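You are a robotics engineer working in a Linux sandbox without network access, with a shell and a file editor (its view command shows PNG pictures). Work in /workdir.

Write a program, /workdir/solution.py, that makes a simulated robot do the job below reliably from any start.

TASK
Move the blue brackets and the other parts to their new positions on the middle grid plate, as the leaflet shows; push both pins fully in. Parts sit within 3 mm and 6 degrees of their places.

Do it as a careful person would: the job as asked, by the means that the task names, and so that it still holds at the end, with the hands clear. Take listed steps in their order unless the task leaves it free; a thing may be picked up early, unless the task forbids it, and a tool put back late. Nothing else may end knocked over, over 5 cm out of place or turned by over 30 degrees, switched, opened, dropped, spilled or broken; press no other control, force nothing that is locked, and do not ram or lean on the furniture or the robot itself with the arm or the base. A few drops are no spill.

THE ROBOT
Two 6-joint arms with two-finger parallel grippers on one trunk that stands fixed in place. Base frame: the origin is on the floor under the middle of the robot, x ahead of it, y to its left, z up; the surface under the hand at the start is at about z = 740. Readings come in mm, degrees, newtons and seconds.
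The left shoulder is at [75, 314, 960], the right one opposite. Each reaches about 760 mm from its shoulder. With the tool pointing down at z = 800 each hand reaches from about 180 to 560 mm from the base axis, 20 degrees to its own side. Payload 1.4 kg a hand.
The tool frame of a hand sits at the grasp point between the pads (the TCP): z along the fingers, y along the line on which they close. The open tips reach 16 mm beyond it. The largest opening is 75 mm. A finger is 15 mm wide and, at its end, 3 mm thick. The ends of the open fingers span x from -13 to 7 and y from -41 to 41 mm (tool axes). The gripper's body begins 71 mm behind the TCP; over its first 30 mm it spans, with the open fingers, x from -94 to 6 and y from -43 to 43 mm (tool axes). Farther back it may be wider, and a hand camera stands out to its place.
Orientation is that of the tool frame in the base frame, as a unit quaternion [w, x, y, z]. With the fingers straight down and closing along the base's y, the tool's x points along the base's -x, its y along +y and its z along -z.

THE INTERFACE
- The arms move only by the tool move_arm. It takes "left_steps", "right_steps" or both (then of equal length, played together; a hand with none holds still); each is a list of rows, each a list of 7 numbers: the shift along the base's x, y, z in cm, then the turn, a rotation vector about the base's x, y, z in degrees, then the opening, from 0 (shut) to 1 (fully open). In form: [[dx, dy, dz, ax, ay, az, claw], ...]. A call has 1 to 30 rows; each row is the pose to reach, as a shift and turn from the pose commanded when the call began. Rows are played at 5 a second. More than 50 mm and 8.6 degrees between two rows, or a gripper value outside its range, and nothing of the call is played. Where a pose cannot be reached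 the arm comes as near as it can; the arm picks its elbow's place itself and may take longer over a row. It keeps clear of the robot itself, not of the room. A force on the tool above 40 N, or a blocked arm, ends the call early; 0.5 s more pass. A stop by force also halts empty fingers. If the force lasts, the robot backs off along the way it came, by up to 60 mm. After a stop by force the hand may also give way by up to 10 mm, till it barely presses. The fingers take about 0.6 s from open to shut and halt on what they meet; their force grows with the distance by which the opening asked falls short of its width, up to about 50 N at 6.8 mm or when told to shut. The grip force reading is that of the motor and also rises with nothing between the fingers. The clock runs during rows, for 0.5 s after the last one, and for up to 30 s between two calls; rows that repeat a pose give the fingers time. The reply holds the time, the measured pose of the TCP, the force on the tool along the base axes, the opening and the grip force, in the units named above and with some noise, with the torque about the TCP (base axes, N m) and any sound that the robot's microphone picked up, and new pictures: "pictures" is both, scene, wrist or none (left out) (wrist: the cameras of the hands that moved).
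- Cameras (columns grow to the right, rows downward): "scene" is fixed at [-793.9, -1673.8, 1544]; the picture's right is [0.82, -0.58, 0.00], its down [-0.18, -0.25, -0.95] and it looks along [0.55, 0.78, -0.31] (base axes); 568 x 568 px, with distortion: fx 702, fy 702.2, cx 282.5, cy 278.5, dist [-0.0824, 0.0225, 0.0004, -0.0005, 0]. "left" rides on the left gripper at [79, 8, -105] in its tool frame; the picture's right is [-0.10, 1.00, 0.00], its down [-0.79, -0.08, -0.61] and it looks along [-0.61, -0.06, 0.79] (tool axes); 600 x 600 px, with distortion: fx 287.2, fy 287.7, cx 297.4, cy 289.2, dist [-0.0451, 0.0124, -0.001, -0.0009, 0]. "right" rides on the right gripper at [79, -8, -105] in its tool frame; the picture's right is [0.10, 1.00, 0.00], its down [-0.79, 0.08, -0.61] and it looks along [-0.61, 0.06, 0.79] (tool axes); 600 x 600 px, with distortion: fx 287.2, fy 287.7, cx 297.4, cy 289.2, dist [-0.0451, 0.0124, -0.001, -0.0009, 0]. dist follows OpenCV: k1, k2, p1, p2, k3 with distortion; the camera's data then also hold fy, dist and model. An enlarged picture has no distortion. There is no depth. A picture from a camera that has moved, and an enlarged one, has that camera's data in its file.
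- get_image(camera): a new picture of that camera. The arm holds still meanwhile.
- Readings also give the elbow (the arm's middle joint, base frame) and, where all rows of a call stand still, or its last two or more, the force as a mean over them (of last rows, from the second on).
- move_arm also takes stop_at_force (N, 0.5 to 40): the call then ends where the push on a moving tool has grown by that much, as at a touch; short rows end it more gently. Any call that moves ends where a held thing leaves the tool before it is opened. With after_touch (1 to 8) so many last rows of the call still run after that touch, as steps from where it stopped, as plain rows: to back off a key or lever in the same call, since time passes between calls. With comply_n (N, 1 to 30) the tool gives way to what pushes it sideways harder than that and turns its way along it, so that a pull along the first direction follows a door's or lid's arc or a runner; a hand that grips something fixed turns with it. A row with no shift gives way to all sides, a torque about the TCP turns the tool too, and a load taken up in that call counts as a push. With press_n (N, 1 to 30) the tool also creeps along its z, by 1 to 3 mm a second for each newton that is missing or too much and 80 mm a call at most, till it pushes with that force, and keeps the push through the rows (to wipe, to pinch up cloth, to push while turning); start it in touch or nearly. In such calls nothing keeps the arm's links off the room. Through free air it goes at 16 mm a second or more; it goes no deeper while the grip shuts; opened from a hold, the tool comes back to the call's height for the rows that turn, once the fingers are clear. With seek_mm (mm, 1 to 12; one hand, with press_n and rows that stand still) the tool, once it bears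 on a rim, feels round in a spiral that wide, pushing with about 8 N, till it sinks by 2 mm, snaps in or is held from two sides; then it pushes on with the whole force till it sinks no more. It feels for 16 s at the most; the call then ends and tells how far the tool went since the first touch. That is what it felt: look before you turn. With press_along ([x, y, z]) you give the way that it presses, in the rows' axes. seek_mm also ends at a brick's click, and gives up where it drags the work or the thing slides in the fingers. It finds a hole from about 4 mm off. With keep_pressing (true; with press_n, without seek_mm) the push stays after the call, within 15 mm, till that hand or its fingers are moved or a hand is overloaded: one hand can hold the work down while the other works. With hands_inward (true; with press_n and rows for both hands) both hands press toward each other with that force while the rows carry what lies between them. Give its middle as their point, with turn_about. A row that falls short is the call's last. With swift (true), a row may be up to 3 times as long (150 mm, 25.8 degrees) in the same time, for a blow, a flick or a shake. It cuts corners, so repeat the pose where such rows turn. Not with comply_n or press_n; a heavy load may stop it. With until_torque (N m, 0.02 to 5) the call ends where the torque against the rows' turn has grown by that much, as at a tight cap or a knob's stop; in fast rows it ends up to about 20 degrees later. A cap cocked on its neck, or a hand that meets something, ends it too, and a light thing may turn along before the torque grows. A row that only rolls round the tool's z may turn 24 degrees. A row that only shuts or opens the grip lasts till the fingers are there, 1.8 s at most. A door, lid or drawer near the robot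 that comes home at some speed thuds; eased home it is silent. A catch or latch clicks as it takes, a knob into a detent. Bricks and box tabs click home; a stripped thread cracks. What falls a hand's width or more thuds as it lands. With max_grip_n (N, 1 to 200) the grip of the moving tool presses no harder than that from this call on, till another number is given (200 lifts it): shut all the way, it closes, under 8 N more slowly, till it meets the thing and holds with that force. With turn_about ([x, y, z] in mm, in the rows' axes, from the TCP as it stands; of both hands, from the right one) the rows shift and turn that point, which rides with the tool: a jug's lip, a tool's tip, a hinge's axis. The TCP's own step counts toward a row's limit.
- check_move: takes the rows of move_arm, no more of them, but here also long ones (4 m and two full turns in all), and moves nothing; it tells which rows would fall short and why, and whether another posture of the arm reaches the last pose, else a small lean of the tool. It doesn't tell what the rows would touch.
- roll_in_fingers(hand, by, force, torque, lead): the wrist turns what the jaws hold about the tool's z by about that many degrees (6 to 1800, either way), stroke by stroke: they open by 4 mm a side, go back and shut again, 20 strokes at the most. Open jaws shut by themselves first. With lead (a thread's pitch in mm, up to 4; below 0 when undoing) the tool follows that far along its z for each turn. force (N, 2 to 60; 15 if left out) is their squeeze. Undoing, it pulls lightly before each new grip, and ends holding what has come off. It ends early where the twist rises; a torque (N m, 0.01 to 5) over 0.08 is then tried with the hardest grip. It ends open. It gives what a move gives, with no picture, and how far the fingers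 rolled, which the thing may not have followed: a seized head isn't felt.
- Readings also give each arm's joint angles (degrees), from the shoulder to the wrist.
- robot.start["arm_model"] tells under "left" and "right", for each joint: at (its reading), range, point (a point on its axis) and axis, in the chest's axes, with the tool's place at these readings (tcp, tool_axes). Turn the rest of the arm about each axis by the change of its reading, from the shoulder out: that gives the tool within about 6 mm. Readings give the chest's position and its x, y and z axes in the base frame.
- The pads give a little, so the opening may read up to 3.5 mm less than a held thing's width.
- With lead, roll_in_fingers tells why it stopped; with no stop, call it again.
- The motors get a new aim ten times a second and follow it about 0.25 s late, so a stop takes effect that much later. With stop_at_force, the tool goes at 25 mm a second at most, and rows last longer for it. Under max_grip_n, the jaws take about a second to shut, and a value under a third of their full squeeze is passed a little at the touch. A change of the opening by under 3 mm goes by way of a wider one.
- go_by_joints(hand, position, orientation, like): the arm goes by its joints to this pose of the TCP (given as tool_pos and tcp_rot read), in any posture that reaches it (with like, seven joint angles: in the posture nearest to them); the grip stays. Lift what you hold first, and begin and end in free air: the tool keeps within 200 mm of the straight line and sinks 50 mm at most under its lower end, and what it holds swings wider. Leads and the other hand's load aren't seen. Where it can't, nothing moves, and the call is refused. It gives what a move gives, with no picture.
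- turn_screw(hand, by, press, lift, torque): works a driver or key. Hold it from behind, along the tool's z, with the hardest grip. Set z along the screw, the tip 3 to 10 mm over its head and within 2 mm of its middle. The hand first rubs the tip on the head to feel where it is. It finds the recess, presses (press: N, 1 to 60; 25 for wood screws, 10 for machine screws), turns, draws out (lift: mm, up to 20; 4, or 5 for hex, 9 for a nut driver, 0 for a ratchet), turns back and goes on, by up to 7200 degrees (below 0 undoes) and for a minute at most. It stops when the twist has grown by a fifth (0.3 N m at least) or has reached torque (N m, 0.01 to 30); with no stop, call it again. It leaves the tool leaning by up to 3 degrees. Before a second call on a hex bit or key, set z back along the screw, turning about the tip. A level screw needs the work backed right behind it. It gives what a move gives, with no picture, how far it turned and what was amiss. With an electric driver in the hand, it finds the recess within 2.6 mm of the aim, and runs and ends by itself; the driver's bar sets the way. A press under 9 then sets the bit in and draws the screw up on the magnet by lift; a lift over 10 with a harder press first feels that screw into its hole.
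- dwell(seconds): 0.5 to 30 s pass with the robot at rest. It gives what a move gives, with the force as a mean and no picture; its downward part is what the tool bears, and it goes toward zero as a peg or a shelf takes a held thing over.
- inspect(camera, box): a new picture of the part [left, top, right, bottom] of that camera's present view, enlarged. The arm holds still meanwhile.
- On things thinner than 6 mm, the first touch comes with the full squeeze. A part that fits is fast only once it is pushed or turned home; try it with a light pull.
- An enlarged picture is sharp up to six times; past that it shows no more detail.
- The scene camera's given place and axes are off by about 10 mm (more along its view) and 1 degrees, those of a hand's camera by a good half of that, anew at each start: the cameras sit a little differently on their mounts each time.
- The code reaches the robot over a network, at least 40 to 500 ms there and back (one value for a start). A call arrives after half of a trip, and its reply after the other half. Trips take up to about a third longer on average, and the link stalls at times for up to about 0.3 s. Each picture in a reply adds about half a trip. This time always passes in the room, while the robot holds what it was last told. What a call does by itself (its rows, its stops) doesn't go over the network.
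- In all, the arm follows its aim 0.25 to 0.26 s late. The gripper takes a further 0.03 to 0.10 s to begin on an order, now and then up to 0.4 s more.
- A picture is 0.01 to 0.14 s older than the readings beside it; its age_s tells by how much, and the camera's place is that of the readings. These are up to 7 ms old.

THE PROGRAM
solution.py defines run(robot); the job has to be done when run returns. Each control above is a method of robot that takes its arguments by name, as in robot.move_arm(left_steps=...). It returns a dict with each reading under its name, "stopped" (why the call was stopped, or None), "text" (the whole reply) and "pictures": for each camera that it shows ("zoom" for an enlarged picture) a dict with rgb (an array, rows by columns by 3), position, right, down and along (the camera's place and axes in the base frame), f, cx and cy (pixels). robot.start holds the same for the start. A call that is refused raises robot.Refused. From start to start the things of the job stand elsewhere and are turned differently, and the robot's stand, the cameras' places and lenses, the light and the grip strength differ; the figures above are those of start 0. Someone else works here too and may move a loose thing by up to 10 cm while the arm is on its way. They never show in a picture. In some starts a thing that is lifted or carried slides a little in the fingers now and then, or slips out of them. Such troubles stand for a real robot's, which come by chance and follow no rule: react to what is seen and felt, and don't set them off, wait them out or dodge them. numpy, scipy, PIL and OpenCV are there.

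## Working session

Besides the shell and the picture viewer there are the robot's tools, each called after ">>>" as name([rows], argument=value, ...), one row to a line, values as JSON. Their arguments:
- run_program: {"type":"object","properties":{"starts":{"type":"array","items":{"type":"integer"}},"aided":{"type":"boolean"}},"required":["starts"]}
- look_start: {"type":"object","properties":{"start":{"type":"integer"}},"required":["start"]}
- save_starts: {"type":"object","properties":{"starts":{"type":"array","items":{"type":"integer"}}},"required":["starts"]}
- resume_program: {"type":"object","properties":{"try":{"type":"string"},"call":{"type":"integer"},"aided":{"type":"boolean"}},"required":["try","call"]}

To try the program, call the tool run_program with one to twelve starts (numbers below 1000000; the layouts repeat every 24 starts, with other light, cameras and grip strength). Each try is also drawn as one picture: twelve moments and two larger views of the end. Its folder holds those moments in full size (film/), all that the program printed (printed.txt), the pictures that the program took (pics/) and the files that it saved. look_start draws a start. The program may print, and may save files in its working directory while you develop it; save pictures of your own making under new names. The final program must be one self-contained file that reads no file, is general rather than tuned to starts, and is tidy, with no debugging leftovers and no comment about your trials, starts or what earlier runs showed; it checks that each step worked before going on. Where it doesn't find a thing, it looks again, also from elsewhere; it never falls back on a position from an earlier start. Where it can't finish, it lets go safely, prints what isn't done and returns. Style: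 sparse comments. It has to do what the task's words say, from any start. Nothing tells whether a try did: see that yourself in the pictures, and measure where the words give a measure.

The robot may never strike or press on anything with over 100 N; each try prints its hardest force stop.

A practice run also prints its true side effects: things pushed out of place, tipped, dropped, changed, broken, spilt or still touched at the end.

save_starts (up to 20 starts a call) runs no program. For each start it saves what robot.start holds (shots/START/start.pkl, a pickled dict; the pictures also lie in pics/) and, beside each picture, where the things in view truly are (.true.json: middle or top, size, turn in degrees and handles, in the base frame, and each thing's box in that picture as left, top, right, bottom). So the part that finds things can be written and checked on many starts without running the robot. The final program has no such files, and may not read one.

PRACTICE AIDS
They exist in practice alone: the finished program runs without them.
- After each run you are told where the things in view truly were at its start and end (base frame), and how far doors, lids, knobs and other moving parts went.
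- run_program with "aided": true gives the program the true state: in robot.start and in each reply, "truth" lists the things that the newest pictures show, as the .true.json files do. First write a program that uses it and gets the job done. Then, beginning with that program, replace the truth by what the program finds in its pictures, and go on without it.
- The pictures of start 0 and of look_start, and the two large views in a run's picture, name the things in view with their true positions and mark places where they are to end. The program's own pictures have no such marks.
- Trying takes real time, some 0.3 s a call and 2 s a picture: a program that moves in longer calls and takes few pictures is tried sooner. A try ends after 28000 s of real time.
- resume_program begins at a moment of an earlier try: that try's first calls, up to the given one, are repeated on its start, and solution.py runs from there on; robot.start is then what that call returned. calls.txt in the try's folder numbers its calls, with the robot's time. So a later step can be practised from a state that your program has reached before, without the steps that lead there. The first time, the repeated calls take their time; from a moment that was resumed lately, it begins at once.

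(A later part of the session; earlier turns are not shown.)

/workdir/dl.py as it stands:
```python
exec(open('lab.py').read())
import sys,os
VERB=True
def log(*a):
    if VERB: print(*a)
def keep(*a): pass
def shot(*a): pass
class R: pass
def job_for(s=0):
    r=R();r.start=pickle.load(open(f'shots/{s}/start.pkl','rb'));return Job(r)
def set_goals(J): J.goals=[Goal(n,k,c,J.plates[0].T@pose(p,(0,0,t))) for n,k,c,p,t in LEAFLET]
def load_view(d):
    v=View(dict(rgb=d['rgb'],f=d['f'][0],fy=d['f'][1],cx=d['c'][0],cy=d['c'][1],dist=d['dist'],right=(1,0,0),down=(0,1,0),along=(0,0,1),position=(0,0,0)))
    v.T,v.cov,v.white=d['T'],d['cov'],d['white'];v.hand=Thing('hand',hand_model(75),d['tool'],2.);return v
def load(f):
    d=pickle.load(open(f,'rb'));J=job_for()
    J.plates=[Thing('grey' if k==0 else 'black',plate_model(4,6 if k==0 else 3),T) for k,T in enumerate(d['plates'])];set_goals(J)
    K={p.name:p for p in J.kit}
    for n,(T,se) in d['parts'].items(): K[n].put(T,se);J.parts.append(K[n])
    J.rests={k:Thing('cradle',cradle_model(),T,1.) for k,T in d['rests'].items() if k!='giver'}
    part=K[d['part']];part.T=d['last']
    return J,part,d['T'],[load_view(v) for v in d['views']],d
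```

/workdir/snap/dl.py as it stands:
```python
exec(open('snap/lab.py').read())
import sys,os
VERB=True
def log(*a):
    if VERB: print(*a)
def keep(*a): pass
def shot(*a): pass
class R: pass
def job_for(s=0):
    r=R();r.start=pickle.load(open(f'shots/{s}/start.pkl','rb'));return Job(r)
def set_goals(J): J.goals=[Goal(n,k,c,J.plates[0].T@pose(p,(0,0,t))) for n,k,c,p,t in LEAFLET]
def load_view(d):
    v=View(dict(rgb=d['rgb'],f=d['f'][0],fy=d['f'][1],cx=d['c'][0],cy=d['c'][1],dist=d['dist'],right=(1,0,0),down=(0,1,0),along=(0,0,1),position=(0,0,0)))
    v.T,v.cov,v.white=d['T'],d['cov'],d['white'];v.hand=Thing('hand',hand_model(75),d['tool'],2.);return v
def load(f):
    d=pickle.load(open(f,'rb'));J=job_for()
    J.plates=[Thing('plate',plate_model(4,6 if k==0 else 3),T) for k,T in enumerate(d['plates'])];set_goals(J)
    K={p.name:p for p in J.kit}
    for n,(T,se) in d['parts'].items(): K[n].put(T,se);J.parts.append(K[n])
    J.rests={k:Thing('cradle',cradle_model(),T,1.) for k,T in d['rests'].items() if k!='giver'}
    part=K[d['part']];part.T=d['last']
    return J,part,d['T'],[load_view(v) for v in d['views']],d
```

```bash
cd /workdir && cat src/k_hands.py src/m_job.py; cat devtail.py; cat opt.py; cat lg.sh
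```

```text
# ---------------------------------------------------------------- handling

class Hands(Bench):
    """Picking, handing over and placing."""

    def refit(self, view, part, cov, pivot):
        return Fit(view, [part], [view.hand, *self.things(part, self.rests.get(part.name))], pivot, cov, 3)

    def see_held(self, arm, reply):
        """Measures how the part lies in the fingers."""
        self.check_hold(arm)
        view, part, pad = self.look(arm, reply), arm.held, apply(arm.T, PAD)
        axes = np.kron(np.eye(2), arm.T[:3, :3])
        fit = self.refit(view, part, axes @ arm.grip_cov @ axes.T + spread([0.4, 0.3, 0.4, 0.4, 0.6, 0.3], arm.T), pad)
        if fit.support < 0.85:
            wide = self.refit(view, part, spread([6, 1, 6, 5, 10, 2], arm.T), pad)
            fit = wide if wide.support > fit.support + 0.08 else fit
        log('   held', part.name, fit.count, round(fit.support, 2), (fit.nudge.reshape(2, 3) @ arm.T[:3, :3]).ravel(), 'w', arm.width, 'F', arm.force)  #dev
        if fit.support > 0.4:
            part.put(fit.move @ part.T)
            arm.grip, arm.grip_cov = inv(arm.T) @ part.T, axes.T @ fit.cov @ axes
        shot(self, view)  #dev

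    def shut_on(self, arm, part, grasp):
        """Shuts the fingers; the pads centre the part and lay it flat between them."""
        arm.play([arm.aim] * 5, opening=0)
        log('   shut', gap(arm.T, part.T @ grasp.taking), arm.force, arm.width, 'for', grasp.width)  #dev
        if not max(grasp.width - 7, 1.5) < arm.width < grasp.width + 9:
            arm.play([arm.aim] * 3, opening=grasp.opening)
            raise Trouble(f"the fingers didn't get hold of the {part.name}")
        off = gap(inv(arm.T) @ part.T @ grasp.taking @ pose(PAD), pose(PAD)) * (1, 0, 1, 0, 1, 0)
        arm.held, arm.held_width = part, min(grasp.width, arm.width + 3)
        arm.grip = nudge(pose(PAD), off) @ pose(-PAD) @ inv(grasp.holding)
        arm.grip_cov = spread([1.3, 0.6, 1.3, 1.2, 2, 0.8])

    def reach(self, arm, tool):
        for _ in range(3):
            if norm(gap(tool, arm.T)[:3]) < 1.2:
                return
            arm.correct(tool, step=5)

    def pick(self, arm, part, grasp):
        way = approach(part.T @ grasp.taking)
        view = self.look(arm, self.travel(arm, nudge(part.T @ grasp.taking, 26 * way), grasp.opening))
        doubt = spread([0.5] * 6 if part.seated else [2.5, 2.5, 1, 1, 1, 2])
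        T, _, fit = refine(view, part, doubt, self.things(part, self.rests.get(part.name)))
        log('   there', fit.count, round(fit.support, 2), gap(T, part.T))  #dev
        shot(self, view)  #dev
        if fit.count > 20 and fit.support < 0.6:
            raise Trouble(f"the {part.name} is no longer where it was")
        if not part.seated:
            part.put(T)
        tool = part.T @ grasp.taking
        arm.correct(nudge(tool, 10 * way))
        self.reach(arm, tool)
        log('   at grasp', gap(arm.T, tool), arm.force)  #dev
        self.shut_on(arm, part, grasp)
        part.put(part.T)
        for lift in (22, 12, 12, 12):
            self.see_held(arm, arm.shift(lift * UP, step=4, picture=True))
            if clearance(apply(part.T, part.kind.points), self.things(part)) > 4:
                break

    def hand_over(self, giver, meeting):
        part, taker, grasp = giver.held, meeting.taker, meeting.grasp._replace(taking=meeting.grasp.holding)
        self.see_held(giver, self.travel(giver, meeting.tool))
        hand = self.rests["giver"] = Thing("hand", hand_model(round(giver.width), True), giver.T, 2.0)
        try:
            reply = self.travel(taker, part.T @ grasp.taking @ pose(-80 * UP), grasp.opening)
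            for back, doubt in ((50, 6), (25, 3), (10, 2), (0, 1.5)):
                giver.take(reply)
                self.check_hold(giver)
                view = self.look(taker, reply)
                fit = self.refit(view, part, spread([doubt] * 3 + [doubt / 2] * 3), apply(part.T, part.kind.centre))
                log('   offered', fit.count, round(fit.support, 2), fit.nudge, taker.force, giver.force)  #dev
                if fit.support > 0.5:
                    part.T, hand.T = fit.move @ part.T, fit.move @ hand.T
                shot(self, view)  #dev
                reply = taker.correct(part.T @ grasp.taking @ pose(-back * UP), step=4, picture=back > 0)
            self.reach(taker, part.T @ grasp.taking)
            self.shut_on(taker, part, grasp)
            giver.play([giver.aim] * 3, opening=min(giver.width + 14, WIDEST))
            giver.held = None
            giver.shift(-60 * giver.T[:3, 2], step=6)
            giver.shift((0, 70 * giver.side, 0))
        finally:
            del self.rests["giver"]
            if giver.held:
                taker.shift(-80 * taker.T[:3, 2], step=6)
        giver.play(plan_travel(giver, giver.home, [*self.things(), Thing("hand", hand_model(WIDEST, True), taker.T)]))
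        self.see_held(taker, None)

    def let_go(self, arm, opening):
        arm.play([arm.aim] * 3, opening=opening)
        arm.held = None
        arm.shift(30 * approach(arm.T), step=6)

    def place(self, arm, goal, opening):
        """Lines the held part up before its seat and feeds it in, looking after each step."""
        part, kind = arm.held, arm.held.kind
        out, clear = kind.way_out(goal), kind.lead + 3

        def tool_at(distance):
            return nudge(goal, out * distance) @ inv(arm.grip)

        def go(distance, pressing=(0, 0, 0)):
            reply = arm.correct(tool_at(distance), pressing, step=3, picture=True)
            self.see_held(arm, reply)
            miss = apply(part.T, kind.mates) - apply(goal, kind.mates)
            log('   off', gap(part.T, goal), reply["stopped"], 'lag', gap(arm.aim, arm.read)[:3])  #dev
            return np.inf if reply["stopped"] else norm(np.cross(miss, out)).max(), (miss @ out).max()

        self.see_held(arm, self.travel(arm, tool_at(clear + 11)))
        for _ in range(4):
            depth = clear
            for _ in range(4):
                aside, height = go(clear)
                if aside < 2 and height < clear + 4 or aside == np.inf:
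                    break
            for k, deeper in enumerate(kind.feed):
                if aside > 6 or height - depth > 11 or height < kind.down and aside < kind.play:
                    break
                depth = deeper
                aside, height = go(depth, out * (k > 0))
            if height < kind.down + 2.5 and aside < kind.play + 0.6:
                break
            log('   again', aside, height)  #dev
            arm.shift(out * (clear + 1 - depth + 8 * (aside > 6)), step=4)
        else:
            raise Trouble(f"the {part.name} won't go into its seat")
        if height - depth > 5:
            arm.shift(out * (height - depth - 3))
        self.let_go(arm, opening)
        part.put(nudge(goal, out * max(height, 0)) if kind is PIN else goal)

    def push_home(self, pin, goal):
        """Presses on the pin's head with the shut fingertips till it stops."""
        axis = goal[:3, 0]
        out = max((goal[:3, 3] - pin.T[:3, 3]) @ axis, 4)
        turn = tool_turn(np.degrees(np.arctan2(axis[1], axis[0])), 38)
        home = pose(apply(goal, (-16, 0, 0)) - 5 * UP - apply(turn, (-8.2, 0, 16))) @ turn
        arm = max(self.arms, key=lambda arm: min(arm.chain.slack(arm.chain.solve(home)), 12) - norm(gap(arm.aim, home)[:3]) / 100)
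        self.look(arm, self.travel(arm, nudge(home, 16 * UP - (out + 22) * axis), 0))
        for beyond in (-out - 16, -out - 5, 7, 15):
            self.look(arm, arm.correct(nudge(home, beyond * axis), axis * (beyond > 7), step=3, picture=True))
            log('   pushed', gap(arm.T, home), 'lag', gap(arm.aim, arm.read)[:3], arm.force)  #dev
        arm.shift(-32 * axis, step=5)
        pin.put(goal)

    def lay_down(self, arm):
        """Lays the held part on the freest spot of the table before the plates."""
        part, others = arm.held, self.things(arm.held)
        points = np.vstack([hand_points(WIDEST), apply(arm.grip, part.kind.corners)])
        options = []
        for x, y, yaw in itertools.product((290, 340), range(-200, 201, 50), (-40, 0, 40)):
            tool = pose((x, y, 0)) @ tool_turn(yaw, 10)
            tool[2, 3] = TABLE + 1.5 - apply(tool, points)[:, 2].min()
            room = min(thing.depth(apply(tool, points), 40).min() for thing in others)
            options.append((min(room, 2 * arm.chain.slack(arm.chain.solve(tool))) + 5 * np.random.random(), tool))
        tool = max(options, key=lambda option: option[0])[1]
        self.look(arm, self.travel(arm, nudge(tool, 25 * UP)))
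        arm.correct(tool, step=3)
        part.put(arm.T @ arm.grip)
        self.let_go(arm, min(arm.width + 18, WIDEST))
        self.lose(part)

    def confirm(self, part, seat):
        """Checks in a close picture that the part sits in that seat."""
        centre = apply(seat, part.kind.centre)
        doubt = spread({LINK: [2, 0.7, 0.5, 0.5, 0.3, 0.5], PIN: [2, 0.4, 0.4, 0, 0.5, 0.5]}.get(part.kind, [0.7] * 6), seat)
        for arm, view in self.tour(self.viewpoints(part, centre, 2)):
            view = self.close_up(arm, view, part, centre)
            T, _, fit = refine(view, part.at(seat), doubt, self.things(part, self.rests.get(part.name)), 4)
            log('   confirm', part.name, fit.count, round(fit.support, 2), gap(T, seat))  #dev
            keep('confirm', self, part, seat, [view])  #dev
            shot(self, view)  #dev
            if fit.support > 0.6 and part.kind.apart(T, seat) < part.kind.snug:
                return self.settle_in(part, seat)
        raise Trouble(f"the {part.name} doesn't seem to sit in its place")


# ---------------------------------------------------------------- the job

Goal = namedtuple("Goal", "name kind colour T")
# The leaflet's steps in order: x, y, height and turn on the middle plate, seen from its front.
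LEAFLET = [
    ("yellow riser", RISER, "yellow", (25, -50, 0), 90),
    ("red riser", RISER, "red", (25, 100, 0), 90),
    ("first bracket", BRACKET, "blue", (25, -50, 20), 90),
    ("second bracket", BRACKET, "blue", (25, 100, 20), 90),
    ("link", LINK, "grey", (25, 25, 29), 90),
    ("first pin", PIN, "plain", (11, -50, 42), 0),
    ("second pin", PIN, "plain", (11, 100, 42), 0),
    ("third bracket", BRACKET, "blue", (-50, -125, 0), 0),
    ("first pillar", PILLAR, "yellow", (-75, 75, 0), 0),
    ("second pillar", PILLAR, "yellow", (-75, -25, 0), 0),
    ("strip", STRIP, "black", (-75, 25, 18.2), 90),
]


class Job(Hands):
    def __init__(self, robot):
        super().__init__(robot)
        self.kit = [Part(name, kind, colour) for name, kind, colour, _, _ in LEAFLET]
        self.failed = []

    def filled(self, goal):
        return any(part.seated and part.kind is goal.kind and part.colour == goal.colour
                   and part.kind.apart(part.T, goal.T) < 1 for part in self.parts)

    def planner(self, part, goal):
        middle, others = self.plates[0], self.things(part, self.rests.get("giver"))
        stations = seats_on(middle, part.kind)
        if part.kind is LINK:
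            stations = [middle.T @ pose((-50, y, 0), (0, 0, 90)) for y in (-40, 0)]
        stations = [T for T in stations if part.kind.apart(T, part.T) > 5 and all(
            other.depth(apply(T, part.kind.points)).min() > 5 for other in self.parts if other is not part)]
        stations.sort(key=lambda T: norm(T[:3, 3] - MEETING))
        return Planner(self.arms, part.kind, goal.T, stations[:10], others, self.failed)

    def choose(self, goal):
        """Of the parts that suit a goal and aren't in place yet, the one that is easiest to bring."""
        spare = [part for part in self.kit if part.kind is goal.kind and part.colour == goal.colour
                 and not (part.seated and any(part.kind.apart(part.T, other.T) < 1 for other in self.goals))]
        if len(spare) == 1:
            return spare[0]
        return min(spare, key=lambda part: self.planner(part, goal).take(part.T, part.kind.grasps, 6, 0)[0]
                   + norm(part.T[:3, 3] - goal.T[:3, 3]) / 500)

    def carry(self, part, goal):
        """Takes the part to its goal, or to a place from which it can be taken there."""
        planner = self.planner(part, goal)
        step = planner.first_step(part.T) or planner.any_grasp(part.T)
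        if step is None:
            raise Stuck(f"the {part.name} lies where the fingers can't take it")
        arm, grasp, part.T = step
        log(part.name, '->', goal.name, arm.hand, describe(grasp, part.T, planner.onward(arm, grasp, 28, 2)[1]), 'call', len(self.robot.calls))  #dev
        self.failed = [*self.failed, (arm, grasp)]
        self.pick(arm, part, grasp)
        target = planner.onward(arm, grasp._replace(holding=inv(arm.grip)), 28, 2, EASE)[1]
        if isinstance(target, Meeting):
            log('   now', describe(grasp, part.T, target))  #dev
            self.hand_over(arm, target)
            arm, grasp = target.taker, target.grasp
            target = planner.onward(arm, grasp._replace(holding=inv(arm.grip)), 28, 1, EASE)[1]
        if target is None:
            log('   laying down')  #dev
            return self.lay_down(arm)
        self.place(arm, target, grasp.opening)
        self.failed = []
        if part.kind is PIN:
            self.push_home(part, goal.T)
        if part.kind is not LINK or LINK.apart(target, goal.T) < 1:
            self.confirm(part, target)

    def fill(self, goal, part):
        tip = apply(inv(goal.T), apply(part.T, [(0, 0, 0), (31, 0, 0)]))
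        if part.kind is PIN and norm(tip[:, 1:]).max() < 4 and tip[1, 0] > 3:
            self.push_home(part, goal.T)
            self.confirm(part, goal.T)
        else:
            self.carry(part, goal)

    def free_hands(self):
        for arm in self.arms:
            if arm.held:
                try:
                    self.lay_down(arm)
                except Trouble as trouble:
                    print(f"{trouble}.")
                    if arm.held:
                        self.let_go(arm, WIDEST)
            if arm.T[2, 3] < MEETING[2] - 10:
                arm.shift(min(MEETING[2] - arm.T[2, 3], 60) * approach(arm.T), step=6)

    def complete(self, goal):
        part = None
        for _ in range(ATTEMPTS):
            try:
                for lost in [other for other in self.kit if other not in self.parts]:
                    self.find(lost)
                if not self.filled(goal):
                    part = part or self.choose(goal)
                    self.fill(goal, part)
                if self.filled(goal):
                    return
            except (Trouble, self.robot.Refused) as trouble:
                print(f"Looking again, since {trouble}.")
                log('TROUBLE', trouble, len(self.robot.calls))  #dev
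                self.free_hands()
                self.lose(part)
        raise Stuck(f"the {goal.name} could not be put in its place")

    def review(self):
        """Looks over the finished fixture, where the strip vouches for the pillars that it hides."""
        views = [view for _, view in self.tour(self.viewpoints(None, apply(self.plates[0].T, (-25, 15, 30)), 2))]
        for part in reversed(self.kit):
            if part.kind is PILLAR and self.filled(self.goals[-1]):
                continue
            fits = [refine(view, part, spread([0.7] * 6), self.things(part), 2)[2] for view in views]
            log('review', part.name, [(fit.count, round(float(fit.support), 2)) for fit in fits])  #dev
            if not any(fit.support > 0.7 for fit in fits):
                try:
                    self.confirm(part, part.T)
                except Trouble as trouble:
                    print(f"Looking again, since {trouble}.")
                    self.lose(part)
        shot(self, views[0])  #dev

    def work(self):
        views = self.survey()
        self.goals = [Goal(name, kind, colour, self.plates[0].T @ pose(place, (0, 0, turn)))
                      for name, kind, colour, place, turn in LEAFLET]
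        for part in sorted(self.kit, key=lambda part: (part.colour in PLAIN, -part.kind.radius)):
            self.find(part, views)
        for _ in range(3):
            for goal in self.goals:
                if skip(self, goal): continue  #dev
                self.complete(goal)
            if OPT['only']: return  #dev
            self.review()
            if all(map(self.filled, self.goals)):
                return

    def withdraw(self):
        self.free_hands()
        for arm in self.arms:
            arm.play(plan_travel(arm, arm.home, self.things()), opening=WIDEST)


def run(robot):
    job = Job(robot)
    for stage in (job.work, job.withdraw):
        try:
            stage()
        except Exception as reason:
            print(f"Stopped: {reason}.")
            log(traceback.format_exc())  #dev
    undone = [goal.name for goal in job.goals if not job.filled(goal)] if job.goals else ["the whole job"]
    print(f"Not done: {', '.join(undone)}." if undone else "All parts are in place and both pins are home.")
import pickle, time, traceback
np.set_printoptions(precision=1, suppress=True, linewidth=170)
LOG = []
SHOTS = []
KEPT = []
OPT = dict(only=None, drops={}, shots=True, keep=True)
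def log(*a):
    LOG.append(' '.join(str(x) for x in a))
def dump_view(v):
    return dict(rgb=v.rgb.astype(np.uint8), f=v.f, c=v.c, dist=v.dist, T=v.T, cov=v.cov, white=v.white, tool=v.hand.T, hand=v.hand.model[0].points[:, 1].max())
def keep(tag, job, part, T, views):
    if OPT['keep'] and views:
        truth = job.robot.truth
        pickle.dump(dict(tag=tag, part=part.name, T=T, last=part.T, views=[dump_view(v) for v in views], plates=[p.T for p in job.plates], truth=truth,
                         parts={p.name: (p.T, p.seated) for p in job.parts}, rests={k: r.T for k, r in job.rests.items()}), open(f'k{len(KEPT):03d}_{tag}.pkl', 'wb'))
        LOG.append(f'   [kept {len(KEPT)} {tag}]'); KEPT.append(1)
def shot(job, view):
    if not OPT['shots']: return
    im = (255 * (view.rgb / 255) ** .7).astype(np.uint8)
    im = cv2.resize(im, None, fx=1.5, fy=1.5, interpolation=cv2.INTER_CUBIC)
    o = Outline(view, job.plates + job.parts, [view.hand] + [r for k, r in job.rests.items() if k == 'giver'], np.zeros(3), 5)
    if len(o.uv):
        off, w = o.measure(view, 2.5)
        for p, f, ww in zip(o.uv, off, w):
            q = (p + .5) * 1.5 - .5
            cv2.circle(im, (int(q[0] * 16), int(q[1] * 16)), 10, (0, 255, 0) if ww > 0 and abs(f) < .8 else (255, 0, 255), -1, cv2.LINE_AA, 4)
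    im = np.ascontiguousarray(im[::-1, ::-1, ::-1])
    SHOTS.append(1)
    cv2.putText(im, str(len(SHOTS)), (160, 230), 0, 1, (255, 255, 255), 2)
    cv2.imwrite(f's{len(SHOTS):03d}.jpg', im, [1, 88])
    LOG[-1] += f' [shot {len(SHOTS)}]'
def describe(g, T, target):
    tool = T @ g.taking
    to = 'lay down' if target is None else f'MEET {target.taker.hand} w{target.grasp.width} at {apply(target.grasp.holding, PAD)}' if isinstance(target, Meeting) else str(target[:3, 3])
    return f"c{g.cost:.1f} w{g.width} at{apply(g.taking, PAD)} from {T[:3, 3]} z{tool[:3, 2]} tilt{np.degrees(np.arcsin(tool[2, 1])):.0f} to {to}"
def skip(job, goal):
    job.robot.job, job.robot.goal = job, goal
    return OPT['only'] is not None and goal.name not in OPT['only']
class Spy:
    """Logs calls; with OPT['drops'] it lets go of a carried part on purpose, to test the recovery."""
    def __init__(s, robot):
        s.robot, s.start, s.Refused, s.calls, s.truth, s.job, s.goal = robot, robot.start, robot.Refused, [], None, None, None
        s.rng = np.random.default_rng(int(abs(robot.start['left_tool_pos'][0]) * 10 + abs(robot.start['right_tool_pos'][1]) * 1000) + OPT.get('seed', 0))
    def __getattr__(s, name):
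        def call(**kw):
            if name == 'move_arm' and s.job and OPT['drops'].get(s.goal.name, 0) > 0:
                for arm in s.job.arms:
                    rows = kw.get(arm.hand + '_steps')
                    if rows and arm.held and len(rows) > 5 and rows[0][6] == 0 and (norm(np.array(rows[-1][:3])) > 5 or s.rng.random() < .25):
                        OPT['drops'][s.goal.name] -= 1
                        k = int(s.rng.integers(max(2, int(OPT.get('late', 0) * min(len(rows), 23))), min(len(rows), 23)))
                        rows = [list(r) for r in rows[:k]] + [list(rows[k - 1]) for _ in range(7)]
                        for r in rows[k - 1:k + 2]: r[6] = min((arm.width + 9) / 75, 1)
                        r = s.robot.move_arm(**{arm.hand + '_steps': rows}, pictures='none')
                        r = dict(r, stopped='test drop'); s.calls.append((name, kw, r, []))
                        LOG.append(f'   !! call {len(s.calls)} TEST DROP at {r[arm.hand + "_tool_pos"]} w {r[arm.hand + "_gripper_width"]}')
                        return r
            r = getattr(s.robot, name)(**kw)
            if r.get('truth'): s.truth = r['truth']
            s.calls.append((name, kw, {k: v for k, v in r.items() if k != 'pictures'}, list(r.get('pictures', {}))))
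            if r.get('stopped') or 'heard' in r['text'] or 'sound' in r['text'] or 'out of reach' in r['text']:
                LOG.append(f'   !! call {len(s.calls)} ' + str(r.get('stopped'))[:150] + ' | ' + ' '.join(l for l in r['text'].split('\n') if 'heard' in l or 'sound' in l or 'out of reach' in l)[:200])
            return r
        return call
plain_run = run
def run(robot):
    spy = Spy(robot)
    try:
        plain_run(spy)
    except Exception:
        traceback.print_exc(); LOG.append(traceback.format_exc())
    finally:
        open('log.txt', 'w').write('\n'.join(LOG) + '\n')
        pickle.dump(spy.calls, open('calls.pkl', 'wb'))
OPT.update(drops={'link': 2, 'first pin': 1, 'second pin': 1, 'strip': 2}, late=0.55)
#!/bin/bash
# lg.sh run [pattern to drop]
grep -v "${2:-   look\|   held\|   off\|guess\|^cal\|^seated\|views\]\|^plate\|at grasp\|pushed}" runs/$1/log.txt | sed 's/  */ /g' | cut -c1-${3:-210}
```

```bash
cd /workdir && ls runs | tail -12; R=$(ls runs | grep 021 | grep 121); echo $R; ./lg.sh $R | head -120
```

```text
020_start101
020_start114
020_start115
020_start116
020_start97
020_start98
021_start121
021_start125
021_start131
021_start134
021_start135
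021_start140
021_start121
sightings link [(0.07, array([ 477.8, -405.8, 740.2])), (0.55, array([ 466.4, -382.7, 784. ])), (0.68, array([318.4, 311.6, 814.1])), (0.7, array([307.3, 373.9, 798.4]))]
 [kept 8 study]
sightings strip [(0.26, array([690.3, 460.8, 740.2])), (0.33, array([623.4, 369.3, 806.1])), (0.36, array([689.8, 450.1, 740.6])), (0.52, array([331.7, 318.8, 813.1]))]
 [kept 10 study]
 flat 0.14 [417.6 145.2 766.5] [ 0. -1. -0.1] [ 0. -0.1 1. ]
 flat 0.13 [417.6 141.2 766.5] [-0.1 1. -0.1] [-0. 0.1 1. ]
sightings first pin [(0.3, array([417.2, 156.1, 767.9])), (0.35, array([596.3, 314.2, 767.2])), (0.37, array([ 496.1, -209. , 784.9])), (0.5, array([362.8, 310.9, 768.5]))]
 [kept 12 study]
 flat 0.16 [415.6 149.2 766.5] [ 0. -1. -0.1] [ 0. -0.1 1. ]
 flat 0.13 [415.6 145.2 766.5] [-0.1 1. -0.1] [-0. 0.1 1. ]
 [kept 13 study]
 [kept 14 study]
 flat 0.13 [417.6 149.2 766.5] [ 0. -1. -0.1] [ 0. -0.1 1. ]
 flat 0.11 [417.6 141.2 766.5] [-0.1 1. -0.1] [-0. 0.1 1. ]
sightings first pin [(0.3, array([417.2, 160.1, 767.9])), (0.51, array([580.1, 303.4, 788.3])), (0.54, array([370.7, 313.1, 771.2])), (0.54, array([369.3, 308.5, 770.9]))]
 [kept 16 study]
 flat 0.16 [415.6 143.2 766.5] [ 0. -1. -0.1] [ 0. -0.1 1. ]
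 flat 0.14 [415.6 145.2 766.5] [-0.1 1. -0.1] [-0. 0.1 1. ]
 [kept 17 study]
 flat 0.09 [617. 320.3 766.5] [-1. 0. -0.1] [-0.1 0. 1. ]
 [kept 18 study]
 flat 0.09 [449. 220.3 766.5] [-1. 0. -0.1] [-0.1 0. 1. ]
 flat 0.08 [453. 258.3 766.5] [-0.1 -1. -0.1] [-0. -0.1 1. ]
 flat 0.14 [417.6 145.2 766.5] [ 0. -1. -0.1] [ 0. -0.1 1. ]
 flat 0.13 [417.6 141.2 766.5] [-0.1 1. -0.1] [-0. 0.1 1. ]
sightings second pin [(0.3, array([417.2, 156.1, 767.9])), (0.35, array([596.3, 314.2, 767.2])), (0.37, array([ 496.1, -209. , 784.9])), (0.51, array([358.5, 358.7, 766.8]))]
 [kept 20 study]
 flat 0.16 [415.6 149.2 766.5] [ 0. -1. -0.1] [ 0. -0.1 1. ]
 flat 0.14 [415.6 145.2 766.5] [-0.1 1. -0.1] [-0. 0.1 1. ]
 [kept 21 study]
 [kept 22 study]
 flat 0.14 [417.6 145.2 766.5] [ 0. -1. -0.1] [ 0. -0.1 1. ]
 flat 0.12 [417.6 137.2 766.5] [-0.1 1. -0.1] [-0. 0.1 1. ]
sightings second pin [(0.3, array([417.2, 156.1, 767.9])), (0.4, array([593. , 313.6, 768.2])), (0.5, array([361.3, 363.7, 767.9])), (0.58, array([363.8, 357.6, 769.5]))]
 [kept 24 study]
 flat 0.16 [415.6 149.2 766.5] [ 0. -1. -0.1] [ 0. -0.1 1. ]
 flat 0.13 [415.6 145.2 766.5] [-0.1 1. -0.1] [-0. 0.1 1. ]
 [kept 25 study]
 flat 0.09 [615. 320.3 766.5] [-1. 0. -0.1] [-0.1 0. 1. ]
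 [kept 26 study]
yellow riser -> yellow riser left c1.9 w28 at[-12. 0. 13.8] from [599.8 240.8 760. ] z[ 0.7 0. -0.7] tilt0 to [541.4 -15.8 760. ] call 115
 there 165 1.0 [-0.1 -0.1 0.1 -0.1 0. -0.1] [shot 5]
 shut [-0.8 -0.2 -2. 0. 0. 0.1] [0.7 0.3 0.3] 27.7 for 28
 confirm yellow riser 298 1.0 [ 0.4 0.2 0.4 0. -0.3 0. ]
 [kept 27 confirm] [shot 11]
red riser -> red riser right c4.2 w28 at[-2. 0.8 15. ] from [ 637.1 -243.9 760. ] z[ 0.3 0.7 -0.7] tilt-11 to [438.9 81.6 760. ] call 130
 there 184 0.98 [ 0.1 0. -0. -0. 0. -0.1] [shot 12]
 shut [-0.1 1.3 1.2 -0.2 -0.6 0.8] [ 1. -2.4 4.4] 31.1 for 28
 confirm red riser 297 1.0 [-0.2 0.3 0.2 0. -0.3 0. ]
 [kept 28 confirm] [shot 21]
red riser -> red riser left c0.4 w28 at[ 0. 0. 13.2] from [440.2 31.6 760. ] z[ 0. -0.4 -0.9] tilt0 to [537.6 134.1 760. ] call 147
 there 185 0.95 [-0. -0.2 -0.3 -0.2 -0.1 -0.1] [shot 22]
 shut [-0.4 -1.2 0.1 -0.3 0. -0.1] [ 0.6 -0.2 1.9] 27.5 for 28
 confirm red riser 297 1.0 [ 0.1 0.5 0.1 -0. -0.3 0.1]
 [kept 29 confirm] [shot 28]
first bracket -> first bracket right c2.2 w28 at[ 0. 0. 15.8] from [ 510.3 -172. 760. ] z[ 0.8 0. -0.6] tilt0 to [541.4 -15.8 780. ] call 162
 there 270 0.99 [-0.1 -0. 0.1 -0.1 -0.2 -0.3] [shot 29]
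 shut [ 0.5 -0.2 0.6 -0.1 -0.1 -0.1] [-2.6 0.3 2.3] 27.9 for 28
 confirm first bracket 437 0.97 [ 0.4 -0. 0.3 -0.2 0.2 -0.2]
 [kept 30 confirm] [shot 35]
second bracket -> second bracket left c0.2 w28 at[ 0. 0. 13.6] from [474.2 262.7 760. ] z[ 0. -0.1 -1. ] tilt0 to [537.6 134.1 780. ] call 178
 there 215 0.92 [ 0. -0.1 -0.1 -0.2 -0.2 -0. ] [shot 36]
 shut [-0.3 -0.7 -1.2 -0. 0.3 0. ] [0.2 0.5 1.2] 27.8 for 28
 confirm second bracket 433 0.97 [0.2 0.8 0.1 0.1 0.2 0.3]
 [kept 31 confirm] [shot 42]
link -> link right c0.4 w12 at[ 0. 0. 17.2] from [ 477. -407.2 739.9] z[ 0.4 0.1 -0.9] tilt-0 to [466.2 -7.7 760. ] call 192
 there 253 0.99 [-0.1 -0.2 -0. 0.4 -0. -0.1] [shot 43]
 shut [-0.2 1. -0.7 -0.2 -0. 0.4] [-0.9 0.2 1. ] 11.7 for 12
link -> link left c1.3 w12 at[ 0. 0. 17.8] from [466.2 -7.7 760. ] z[ 0. -0.6 -0.8] tilt0 to [539.5 59.1 789. ] call 209
 there 143 0.84 [-0.3 -0.2 -0.2 -0. 0.5 1.1] [shot 54]
 shut [-0.9 -0.7 0.5 -0.1 0.1 -0. ] [-3.1 2.1 1.5] 11.7 for 12
 confirm link 302 0.99 [-0.3 -0.5 0.2 0. -0.7 -0. ]
 [kept 32 confirm] [shot 65]
first pin -> first pin left c2.8 w8 at[13.5 0. 2.6] from [362.4 310.4 761.1] z[-0.2 -0.1 -1. ] tilt-3 to MEET right w16 at [-12.5 -2.8 1.6] call 228
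 there 86 0.88 [-0.4 -0. -0.5 -0. 0.1 0.1] [shot 66]
 shut [-3.9 0.5 3.1 -0.1 1.2 -0.1] [ 1.1 -0.6 11. ] 6.8 for 8
 now c2.8 w8 at[13.5 0. 2.6] from [363.2 311. 781. ] z[-0.2 -0.1 -1. ] tilt-3 to MEET right w16 at [-12.5 -1.6 2.8]
 shut [0.5 0.8 0.5 0.6 0.1 0.1] [1.6 0.7 2.3] 14.6 for 16
 confirm first pin 104 1.0 [ 0.1 -0.2 -0.2 -0. 0. 0. ]
 [kept 33 confirm] [shot 83]
second pin -> second pin left c2.9 w8 at[22. 0. -3.] from [359.6 358.3 761.2] z[ 0.3 0. -1. ] tilt-0 to MEET right w16 at [-12.5 3.4 -0. ] call 266
 there 98 0.56 [-7.3 0.7 -0.9 0.2 0. -2.3] [shot 84]
TROUBLE the second pin is no longer where it was 268
 [kept 34 study]
second pin -> second pin left c2.9 w8 at[22. 0. 3.] from [336.8 359. 753.5] z[ 0.3 0.1 -0.9] tilt3 to MEET right w16 at [-12.5 -3.4 0. ] call 276
 there 96 0.99 [-0.4 -0.4 -0.8 0.1 -0. 0.2] [shot 86]
 shut [ 2. 2.9 -3.8 0.8 -0.5 0.3] [-0.3 -0.1 2.1] 0.0 for 8
TROUBLE the fingers didn't get hold of the second pin 283
 [kept 35 study]
second pin -> second pin left c1.3 w16 at[-12.5 0. 3.8] from [336.2 348.1 750.3] z[ 0.6 -0.4 -0.7] tilt-12 to [523.6 133.8 802. ] call 291
 there 78 0.99 [ 0.6 -0.7 -1. -0.4 -0.9 -0.1] [shot 88]
 shut [ 4.2 1.8 0.3 0.6 -1.3 -0.1] [-1.2 0.1 3.7] 14.4 for 16
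 confirm second pin 105 1.0 [ 0.4 0.4 -0.1 -0. 0.1 -0.1]
 [kept 36 confirm] [shot 97]
third bracket -> third bracket left c0.9 w28 at[ 0. 0. 15.6] from [597.4 340.8 760. ] z[ 0.6 0. -0.8] tilt0 to [468.3 -92.7 760. ] call 316
 there 213 0.97 [-0.2 0. 0.1 0.1 0. 0. ] [shot 98]
 shut [-0. 0.8 0.1 -0.1 0.1 -0.1] [-4.3 -0.9 1.3] 27.6 for 28
 confirm third bracket 408 0.99 [ 0.1 -0. 0.3 -0.2 0. -0.1]
 [kept 37 confirm] [shot 106]
first pillar -> first pillar right c0.6 w20 at[ 0. 0. 11.9] from [ 487.8 -272.6 760. ] z[ 0.5 0. -0.9] tilt0 to [438.3 106.6 760. ] call 331
 there 78 0.97 [-0.1 0. 0.1 0.1 0.1 -0. ] [shot 107]
 shut [ 0.4 0.2 -0.9 -0.1 -0. 0.1] [ 1.6 -0.3 2.4] 18.5 for 20
 confirm first pillar 155 0.97 [ 0.4 0.5 -0.2 -0. -0.1 0. ]
 [kept 38 confirm] [shot 115]
second pillar -> second pillar right c0.2 w20 at[ 0. 0. 11.4] from [ 537.8 -271.4 760. ] z[ 0.3 0. -0.9] tilt0 to [440.8 6.6 760. ] call 349
 there 78 0.95 [-0.1 -0. 0.1 -0.1 0.1 -0. ] [shot 116]
 shut [-0.3 1. -1.1 -0. 0.1 0.1] [1.7 0. 2.4] 18.9 for 20
 confirm second pillar 152 0.93 [ 0.2 0.1 0.1 -0. -0. 0.1]
 [kept 39 confirm] [shot 124]
strip -> strip left c3.9 w50 at[49.5 0. 3.9] from [677.4 446.4 758.4] z[ 0.5 0.2 -0.9] tilt0 to [439.5 56.6 784.2] call 365
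 there 176 0.98 [ 0.8 -0.2 -0.4 0.2 -0.1 -0. ] [shot 125]
 shut [ 1.6 0.8 0.9 0.4 -0.4 0.1] [4.3 1. 2.4] 49.3 for 50
 confirm strip 270 1.0 [ 0.2 0.8 -0.2 -0. 0.4 -0.2]
 [kept 40 confirm] [shot 131]
review strip [(271, 0.94), (245, 0.93)]
review third bracket [(198, 0.87), (168, 0.92)]
review second pin [(43, 0.98), (55, 1.0)]
review first pin [(42, 1.0), (36, 0.83)]
review link [(246, 0.99), (223, 0.99)]
review second bracket [(133, 0.92), (183, 0.91)]
```

```bash
cd /workdir && cat x1.py; cat x2.py; ls runs/021_start121 | head -80; ls runs/021_start121/film
```

```text
exec(open('dl.py').read())
VERB=False
exec(open('devtail.py').read().split('def describe')[1].split('def skip')[0].join(['def describe','']))
np.set_printoptions(precision=1,suppress=True)
Y=(0,0,90)
def truth(s):
    tr={}
    for f in glob.glob(f'shots/{s}/pics/*.true.json'):
        for t in json.load(open(f))['things']: tr.setdefault(t['name'],{})[tuple(t['centre'])]=t
    return lambda n:list(tr[n].values())[0]
def scene(s,upto=None,d=(0,0,0,0,0,0)):
    J=job_for(s);one=truth(s)
    J.plates=[Thing('grey',plate_model(4,6),pose((520,40,760))),Thing('black',plate_model(4,3),pose((560,-215,760))),Thing('black',plate_model(4,3),pose((560,295,760)))]
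    set_goals(J)
    c=one('pin cradle');C=pose((*c['centre'][:2],740),(0,0,c['yaw']+90))
    Ts=[pose((610,245,760)),pose((635,-240,760),Y),pose((485,270,760),Y),pose((610,345,760)),pose((*one('drilled link')['centre'][:2],740),(0,0,one('drilled link')['yaw'])),
      *[C@pose((-1,k*24,24),(0,-17,0))@pose((-11,0,0)) for k in(-1,1)],pose((510,-165,760)),pose((485,-265,760)),pose((535,-265,760)),pose((*one('test strip')['centre'][:2],752),(0,0,one('test strip')['yaw']))]
    done=upto is not None
    for p,g,T in zip(J.kit,J.goals,Ts):
        if g.name==upto: done=False;part,goal=p,g
        J.settle_in(p,g.T if done else nudge(T,np.array(d,float)*(g.name==upto)))
    return (J,part,goal) if upto else J
def route(J,part,goal):
    t=time.time();out=[]
    for _ in range(4):
        pl=J.planner(part,goal);step=pl.first_step(part.T);how=''
        if step is None: step=pl.any_grasp(part.T);how='ANY '
        if step is None: return 'NO PLAN'
        arm,g,at=step;to=pl.onward(arm,g,28,2)[1]
        out.append(f"{how}{arm.hand[0]} {describe(g,at,to)} bend{arm.chain.solve(at@g.taking)[2]-arm.chain.zero[2]:.0f}")
        if isinstance(to,Meeting): to=pl.onward(to.taker,to.grasp,28,1)[1]
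        if to is None: break
        if part.kind.apart(to,goal.T)<1: break
        J.settle_in(part,to)
    return ' | '.join(out)+f' {time.time()-t:.0f}s'
if __name__=='__main__':
    for s in (map(int,sys.argv[2:]) if sys.argv[2:] else range(24)):
        J,part,goal=scene(s,sys.argv[1]);print(s,f'yaw{np.degrees(np.arctan2(part.T[1,0],part.T[0,0])):.0f}',route(J,part,goal),flush=True)
exec(open('dl.py').read())
NAME={'link':'drilled link','strip':'test strip','first pin':'clevis pin','second pin':'clevis pin'}
VS=[]
def log(*a):
    if a[0]=='   guess': VS.append(a[1:])
    else: print(*a)
for f in sys.argv[1:]:
    J,part,rough,views,d=load(f)
    if part.name not in NAME or not views: continue
    J.lose(part)
    print('==',f,part.name,len(views),[(t['centre'],t['yaw'],t['tilt']) for t in d['truth'] or [] if t['name']==NAME[part.name]])
    t=time.time()
    if rough is None: J.sightings(part,views)
    else:
        VS.clear();T=J.pose_from(views,part,rough);print('   rough',apply(rough,part.kind.centre),'->',None if T is None else (apply(T,part.kind.centre),T[:3,0]))
        for v in sorted(VS,key=lambda v:-v[2])[:2]: print('     ',*v)
    print(f'   {time.time()-t:.1f}s')
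calls.pkl
calls.txt
film
film.png
k000_views.pkl
k001_views.pkl
k002_views.pkl
k003_views.pkl
k004_views.pkl
k005_views.pkl
k006_views.pkl
k007_views.pkl
k008_study.pkl
k009_views.pkl
k010_study.pkl
k011_views.pkl
k012_study.pkl
k013_study.pkl
k014_study.pkl
k015_views.pkl
k016_study.pkl
k017_study.pkl
k018_study.pkl
k019_views.pkl
k020_study.pkl
k021_study.pkl
k022_study.pkl
k023_views.pkl
k024_study.pkl
k025_study.pkl
k026_study.pkl
k027_confirm.pkl
k028_confirm.pkl
k029_confirm.pkl
k030_confirm.pkl
k031_confirm.pkl
k032_confirm.pkl
k033_confirm.pkl
k034_study.pkl
k035_study.pkl
k036_confirm.pkl
k037_confirm.pkl
k038_confirm.pkl
k039_confirm.pkl
k040_confirm.pkl
log.txt
pics
printed.txt
s001.jpg
s002.jpg
s003.jpg
s004.jpg
s005.jpg
s006.jpg
s007.jpg
s008.jpg
s009.jpg
s010.jpg
s011.jpg
s012.jpg
s013.jpg
s014.jpg
s015.jpg
s016.jpg
s017.jpg
s018.jpg
s019.jpg
s020.jpg
s021.jpg
s022.jpg
s023.jpg
s024.jpg
s025.jpg
s026.jpg
s027.jpg
s028.jpg
s029.jpg
s030.jpg
s031.jpg
s032.jpg
00_0s.png
01_47s.png
02_84s.png
03_148s.png
04_190s.png
05_285s.png
06_360s.png
07_502s.png
08_620s.png
09_854s.png
10_997s.png
11_1166s.png
```

View /workdir/start0/pics/000_scene.png

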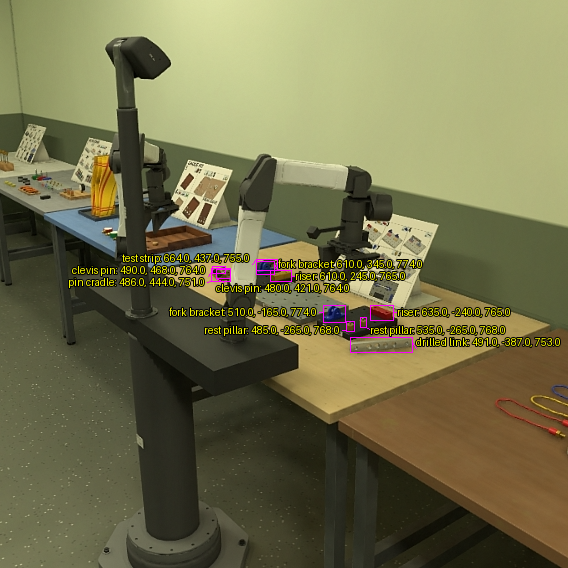

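```bash
cd /workdir && cat dl.py; python3 x1.py "first pin" 1 3 5; python3 x1.py "second pin" 1
```

```text
exec(open('lab.py').read())
import sys,os
VERB=True
def log(*a):
    if VERB: print(*a)
def keep(*a): pass
def shot(*a): pass
class R: pass
def job_for(s=0):
    r=R();r.start=pickle.load(open(f'shots/{s}/start.pkl','rb'));return Job(r)
def set_goals(J): J.goals=[Goal(n,k,c,J.plates[0].T@pose(p,(0,0,t))) for n,k,c,p,t in LEAFLET]
def load_view(d):
    v=View(dict(rgb=d['rgb'],f=d['f'][0],fy=d['f'][1],cx=d['c'][0],cy=d['c'][1],dist=d['dist'],right=(1,0,0),down=(0,1,0),along=(0,0,1),position=(0,0,0)))
    v.T,v.cov,v.white=d['T'],d['cov'],d['white'];v.hand=Thing('hand',hand_model(75),d['tool'],2.);return v
def load(f):
    d=pickle.load(open(f,'rb'));J=job_for()
    J.plates=[Thing('grey' if k==0 else 'black',plate_model(4,6 if k==0 else 3),T) for k,T in enumerate(d['plates'])];set_goals(J)
    K={p.name:p for p in J.kit}
    for n,(T,se) in d['parts'].items(): K[n].put(T,se);J.parts.append(K[n])
    J.rests={k:Thing('cradle',cradle_model(),T,1.) for k,T in d['rests'].items() if k!='giver'}
    part=K[d['part']];part.T=d['last']
    return J,part,d['T'],[load_view(v) for v in d['views']],d
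1 yaw2 l c0.4 w16 at[-12.5   0.    3.2] from [375.3 320.6 760.8] z[ 0.7  0.  -0.7] tilt0 to [531. -10. 802.] bend147 0s
3 yaw13 l c0.4 w16 at[-12.5   0.    3.2] from [445.2 446.  760.8] z[ 0.7  0.2 -0.7] tilt0 to [531. -10. 802.] bend123 0s
5 yaw-14 l c0.4 w16 at[-12.5   0.    3.2] from [429.  460.5 760.8] z[ 0.6 -0.2 -0.7] tilt0 to [531. -10. 802.] bend116 0s
1 yaw2 l c0.4 w16 at[-12.5   0.    3.2] from [373.7 368.6 760.8] z[ 0.7 -0.1 -0.7] tilt-10 to [531. 140. 802.] bend141 0s
```

```bash
cd /workdir && python3 - <<'E'
import json,glob
for s in range(24):
    tr={}
    for f in glob.glob(f'shots/{s}/pics/*.true.json'):
        for t in json.load(open(f))['things']: tr[t['name']]=t
    print(s,[(n[:6],tr[n]['centre'][:2],tr[n]['yaw']) for n in ('pin cradle','drilled link','test strip')])
E
```

```text
0 [('pin cr', [486.0, 444.0], -102.0), ('drille', [491.0, -387.0], -26.0), ('test s', [664.0, 437.0], 19.0)]
1 [('pin cr', [386.0, 345.0], -88.0), ('drille', [471.0, -399.0], 11.0), ('test s', [693.0, 448.0], 24.0)]
2 [('pin cr', [488.0, 452.0], -86.0), ('drille', [515.0, -364.0], 24.0), ('test s', [707.0, 442.0], -32.0)]
3 [('pin cr', [451.0, 472.0], -77.0), ('drille', [467.0, -405.0], -11.0), ('test s', [572.0, 494.0], 4.0)]
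4 [('pin cr', [366.0, 454.0], -65.0), ('drille', [476.0, -362.0], 1.0), ('test s', [513.0, 480.0], -18.0)]
5 [('pin cr', [446.0, 481.0], -104.0), ('drille', [440.0, -402.0], -25.0), ('test s', [653.0, 468.0], -34.0)]
6 [('pin cr', [424.0, 383.0], -100.0), ('drille', [476.0, -379.0], 4.0), ('test s', [615.0, 448.0], -26.0)]
7 [('pin cr', [460.0, 474.0], -103.0), ('drille', [462.0, -402.0], -8.0), ('test s', [646.0, 465.0], -8.0)]
8 [('pin cr', [399.0, 335.0], -62.0), ('drille', [466.0, -365.0], 28.0), ('test s', [499.0, 451.0], 18.0)]
9 [('pin cr', [357.0, 412.0], -60.0), ('drille', [591.0, -376.0], 21.0), ('test s', [506.0, 466.0], 18.0)]
10 [('pin cr', [411.0, 424.0], -91.0), ('drille', [461.0, -379.0], -26.0), ('test s', [608.0, 460.0], -12.0)]
11 [('pin cr', [466.0, 453.0], -82.0), ('drille', [481.0, -411.0], -16.0), ('test s', [672.0, 468.0], -9.0)]
12 [('pin cr', [429.0, 419.0], -95.0), ('drille', [489.0, -381.0], 29.0), ('test s', [612.0, 460.0], -33.0)]
13 [('pin cr', [387.0, 328.0], -96.0), ('drille', [573.0, -357.0], 11.0), ('test s', [607.0, 446.0], 25.0)]
14 [('pin cr', [373.0, 467.0], -121.0), ('drille', [530.0, -385.0], 20.0), ('test s', [651.0, 467.0], -20.0)]
15 [('pin cr', [508.0, 460.0], -100.0), ('drille', [495.0, -353.0], -16.0), ('test s', [676.0, 441.0], -10.0)]
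16 [('pin cr', [444.0, 472.0], -64.0), ('drille', [507.0, -363.0], -24.0), ('test s', [637.0, 423.0], -6.0)]
17 [('pin cr', [375.0, 374.0], -106.0), ('drille', [483.0, -365.0], 7.0), ('test s', [592.0, 480.0], -26.0)]
18 [('pin cr', [381.0, 454.0], -114.0), ('drille', [529.0, -400.0], 1.0), ('test s', [645.0, 491.0], -22.0)]
19 [('pin cr', [436.0, 483.0], -57.0), ('drille', [518.0, -356.0], 16.0), ('test s', [692.0, 466.0], -32.0)]
20 [('pin cr', [480.0, 443.0], -64.0), ('drille', [451.0, -388.0], 8.0), ('test s', [699.0, 455.0], -28.0)]
21 [('pin cr', [403.0, 471.0], -117.0), ('drille', [439.0, -390.0], 37.0), ('test s', [566.0, 505.0], -13.0)]
22 [('pin cr', [427.0, 479.0], -69.0), ('drille', [528.0, -363.0], 22.0), ('test s', [585.0, 444.0], 21.0)]
23 [('pin cr', [407.0, 430.0], -61.0), ('drille', [573.0, -390.0], -32.0), ('test s', [551.0, 462.0], -31.0)]
```

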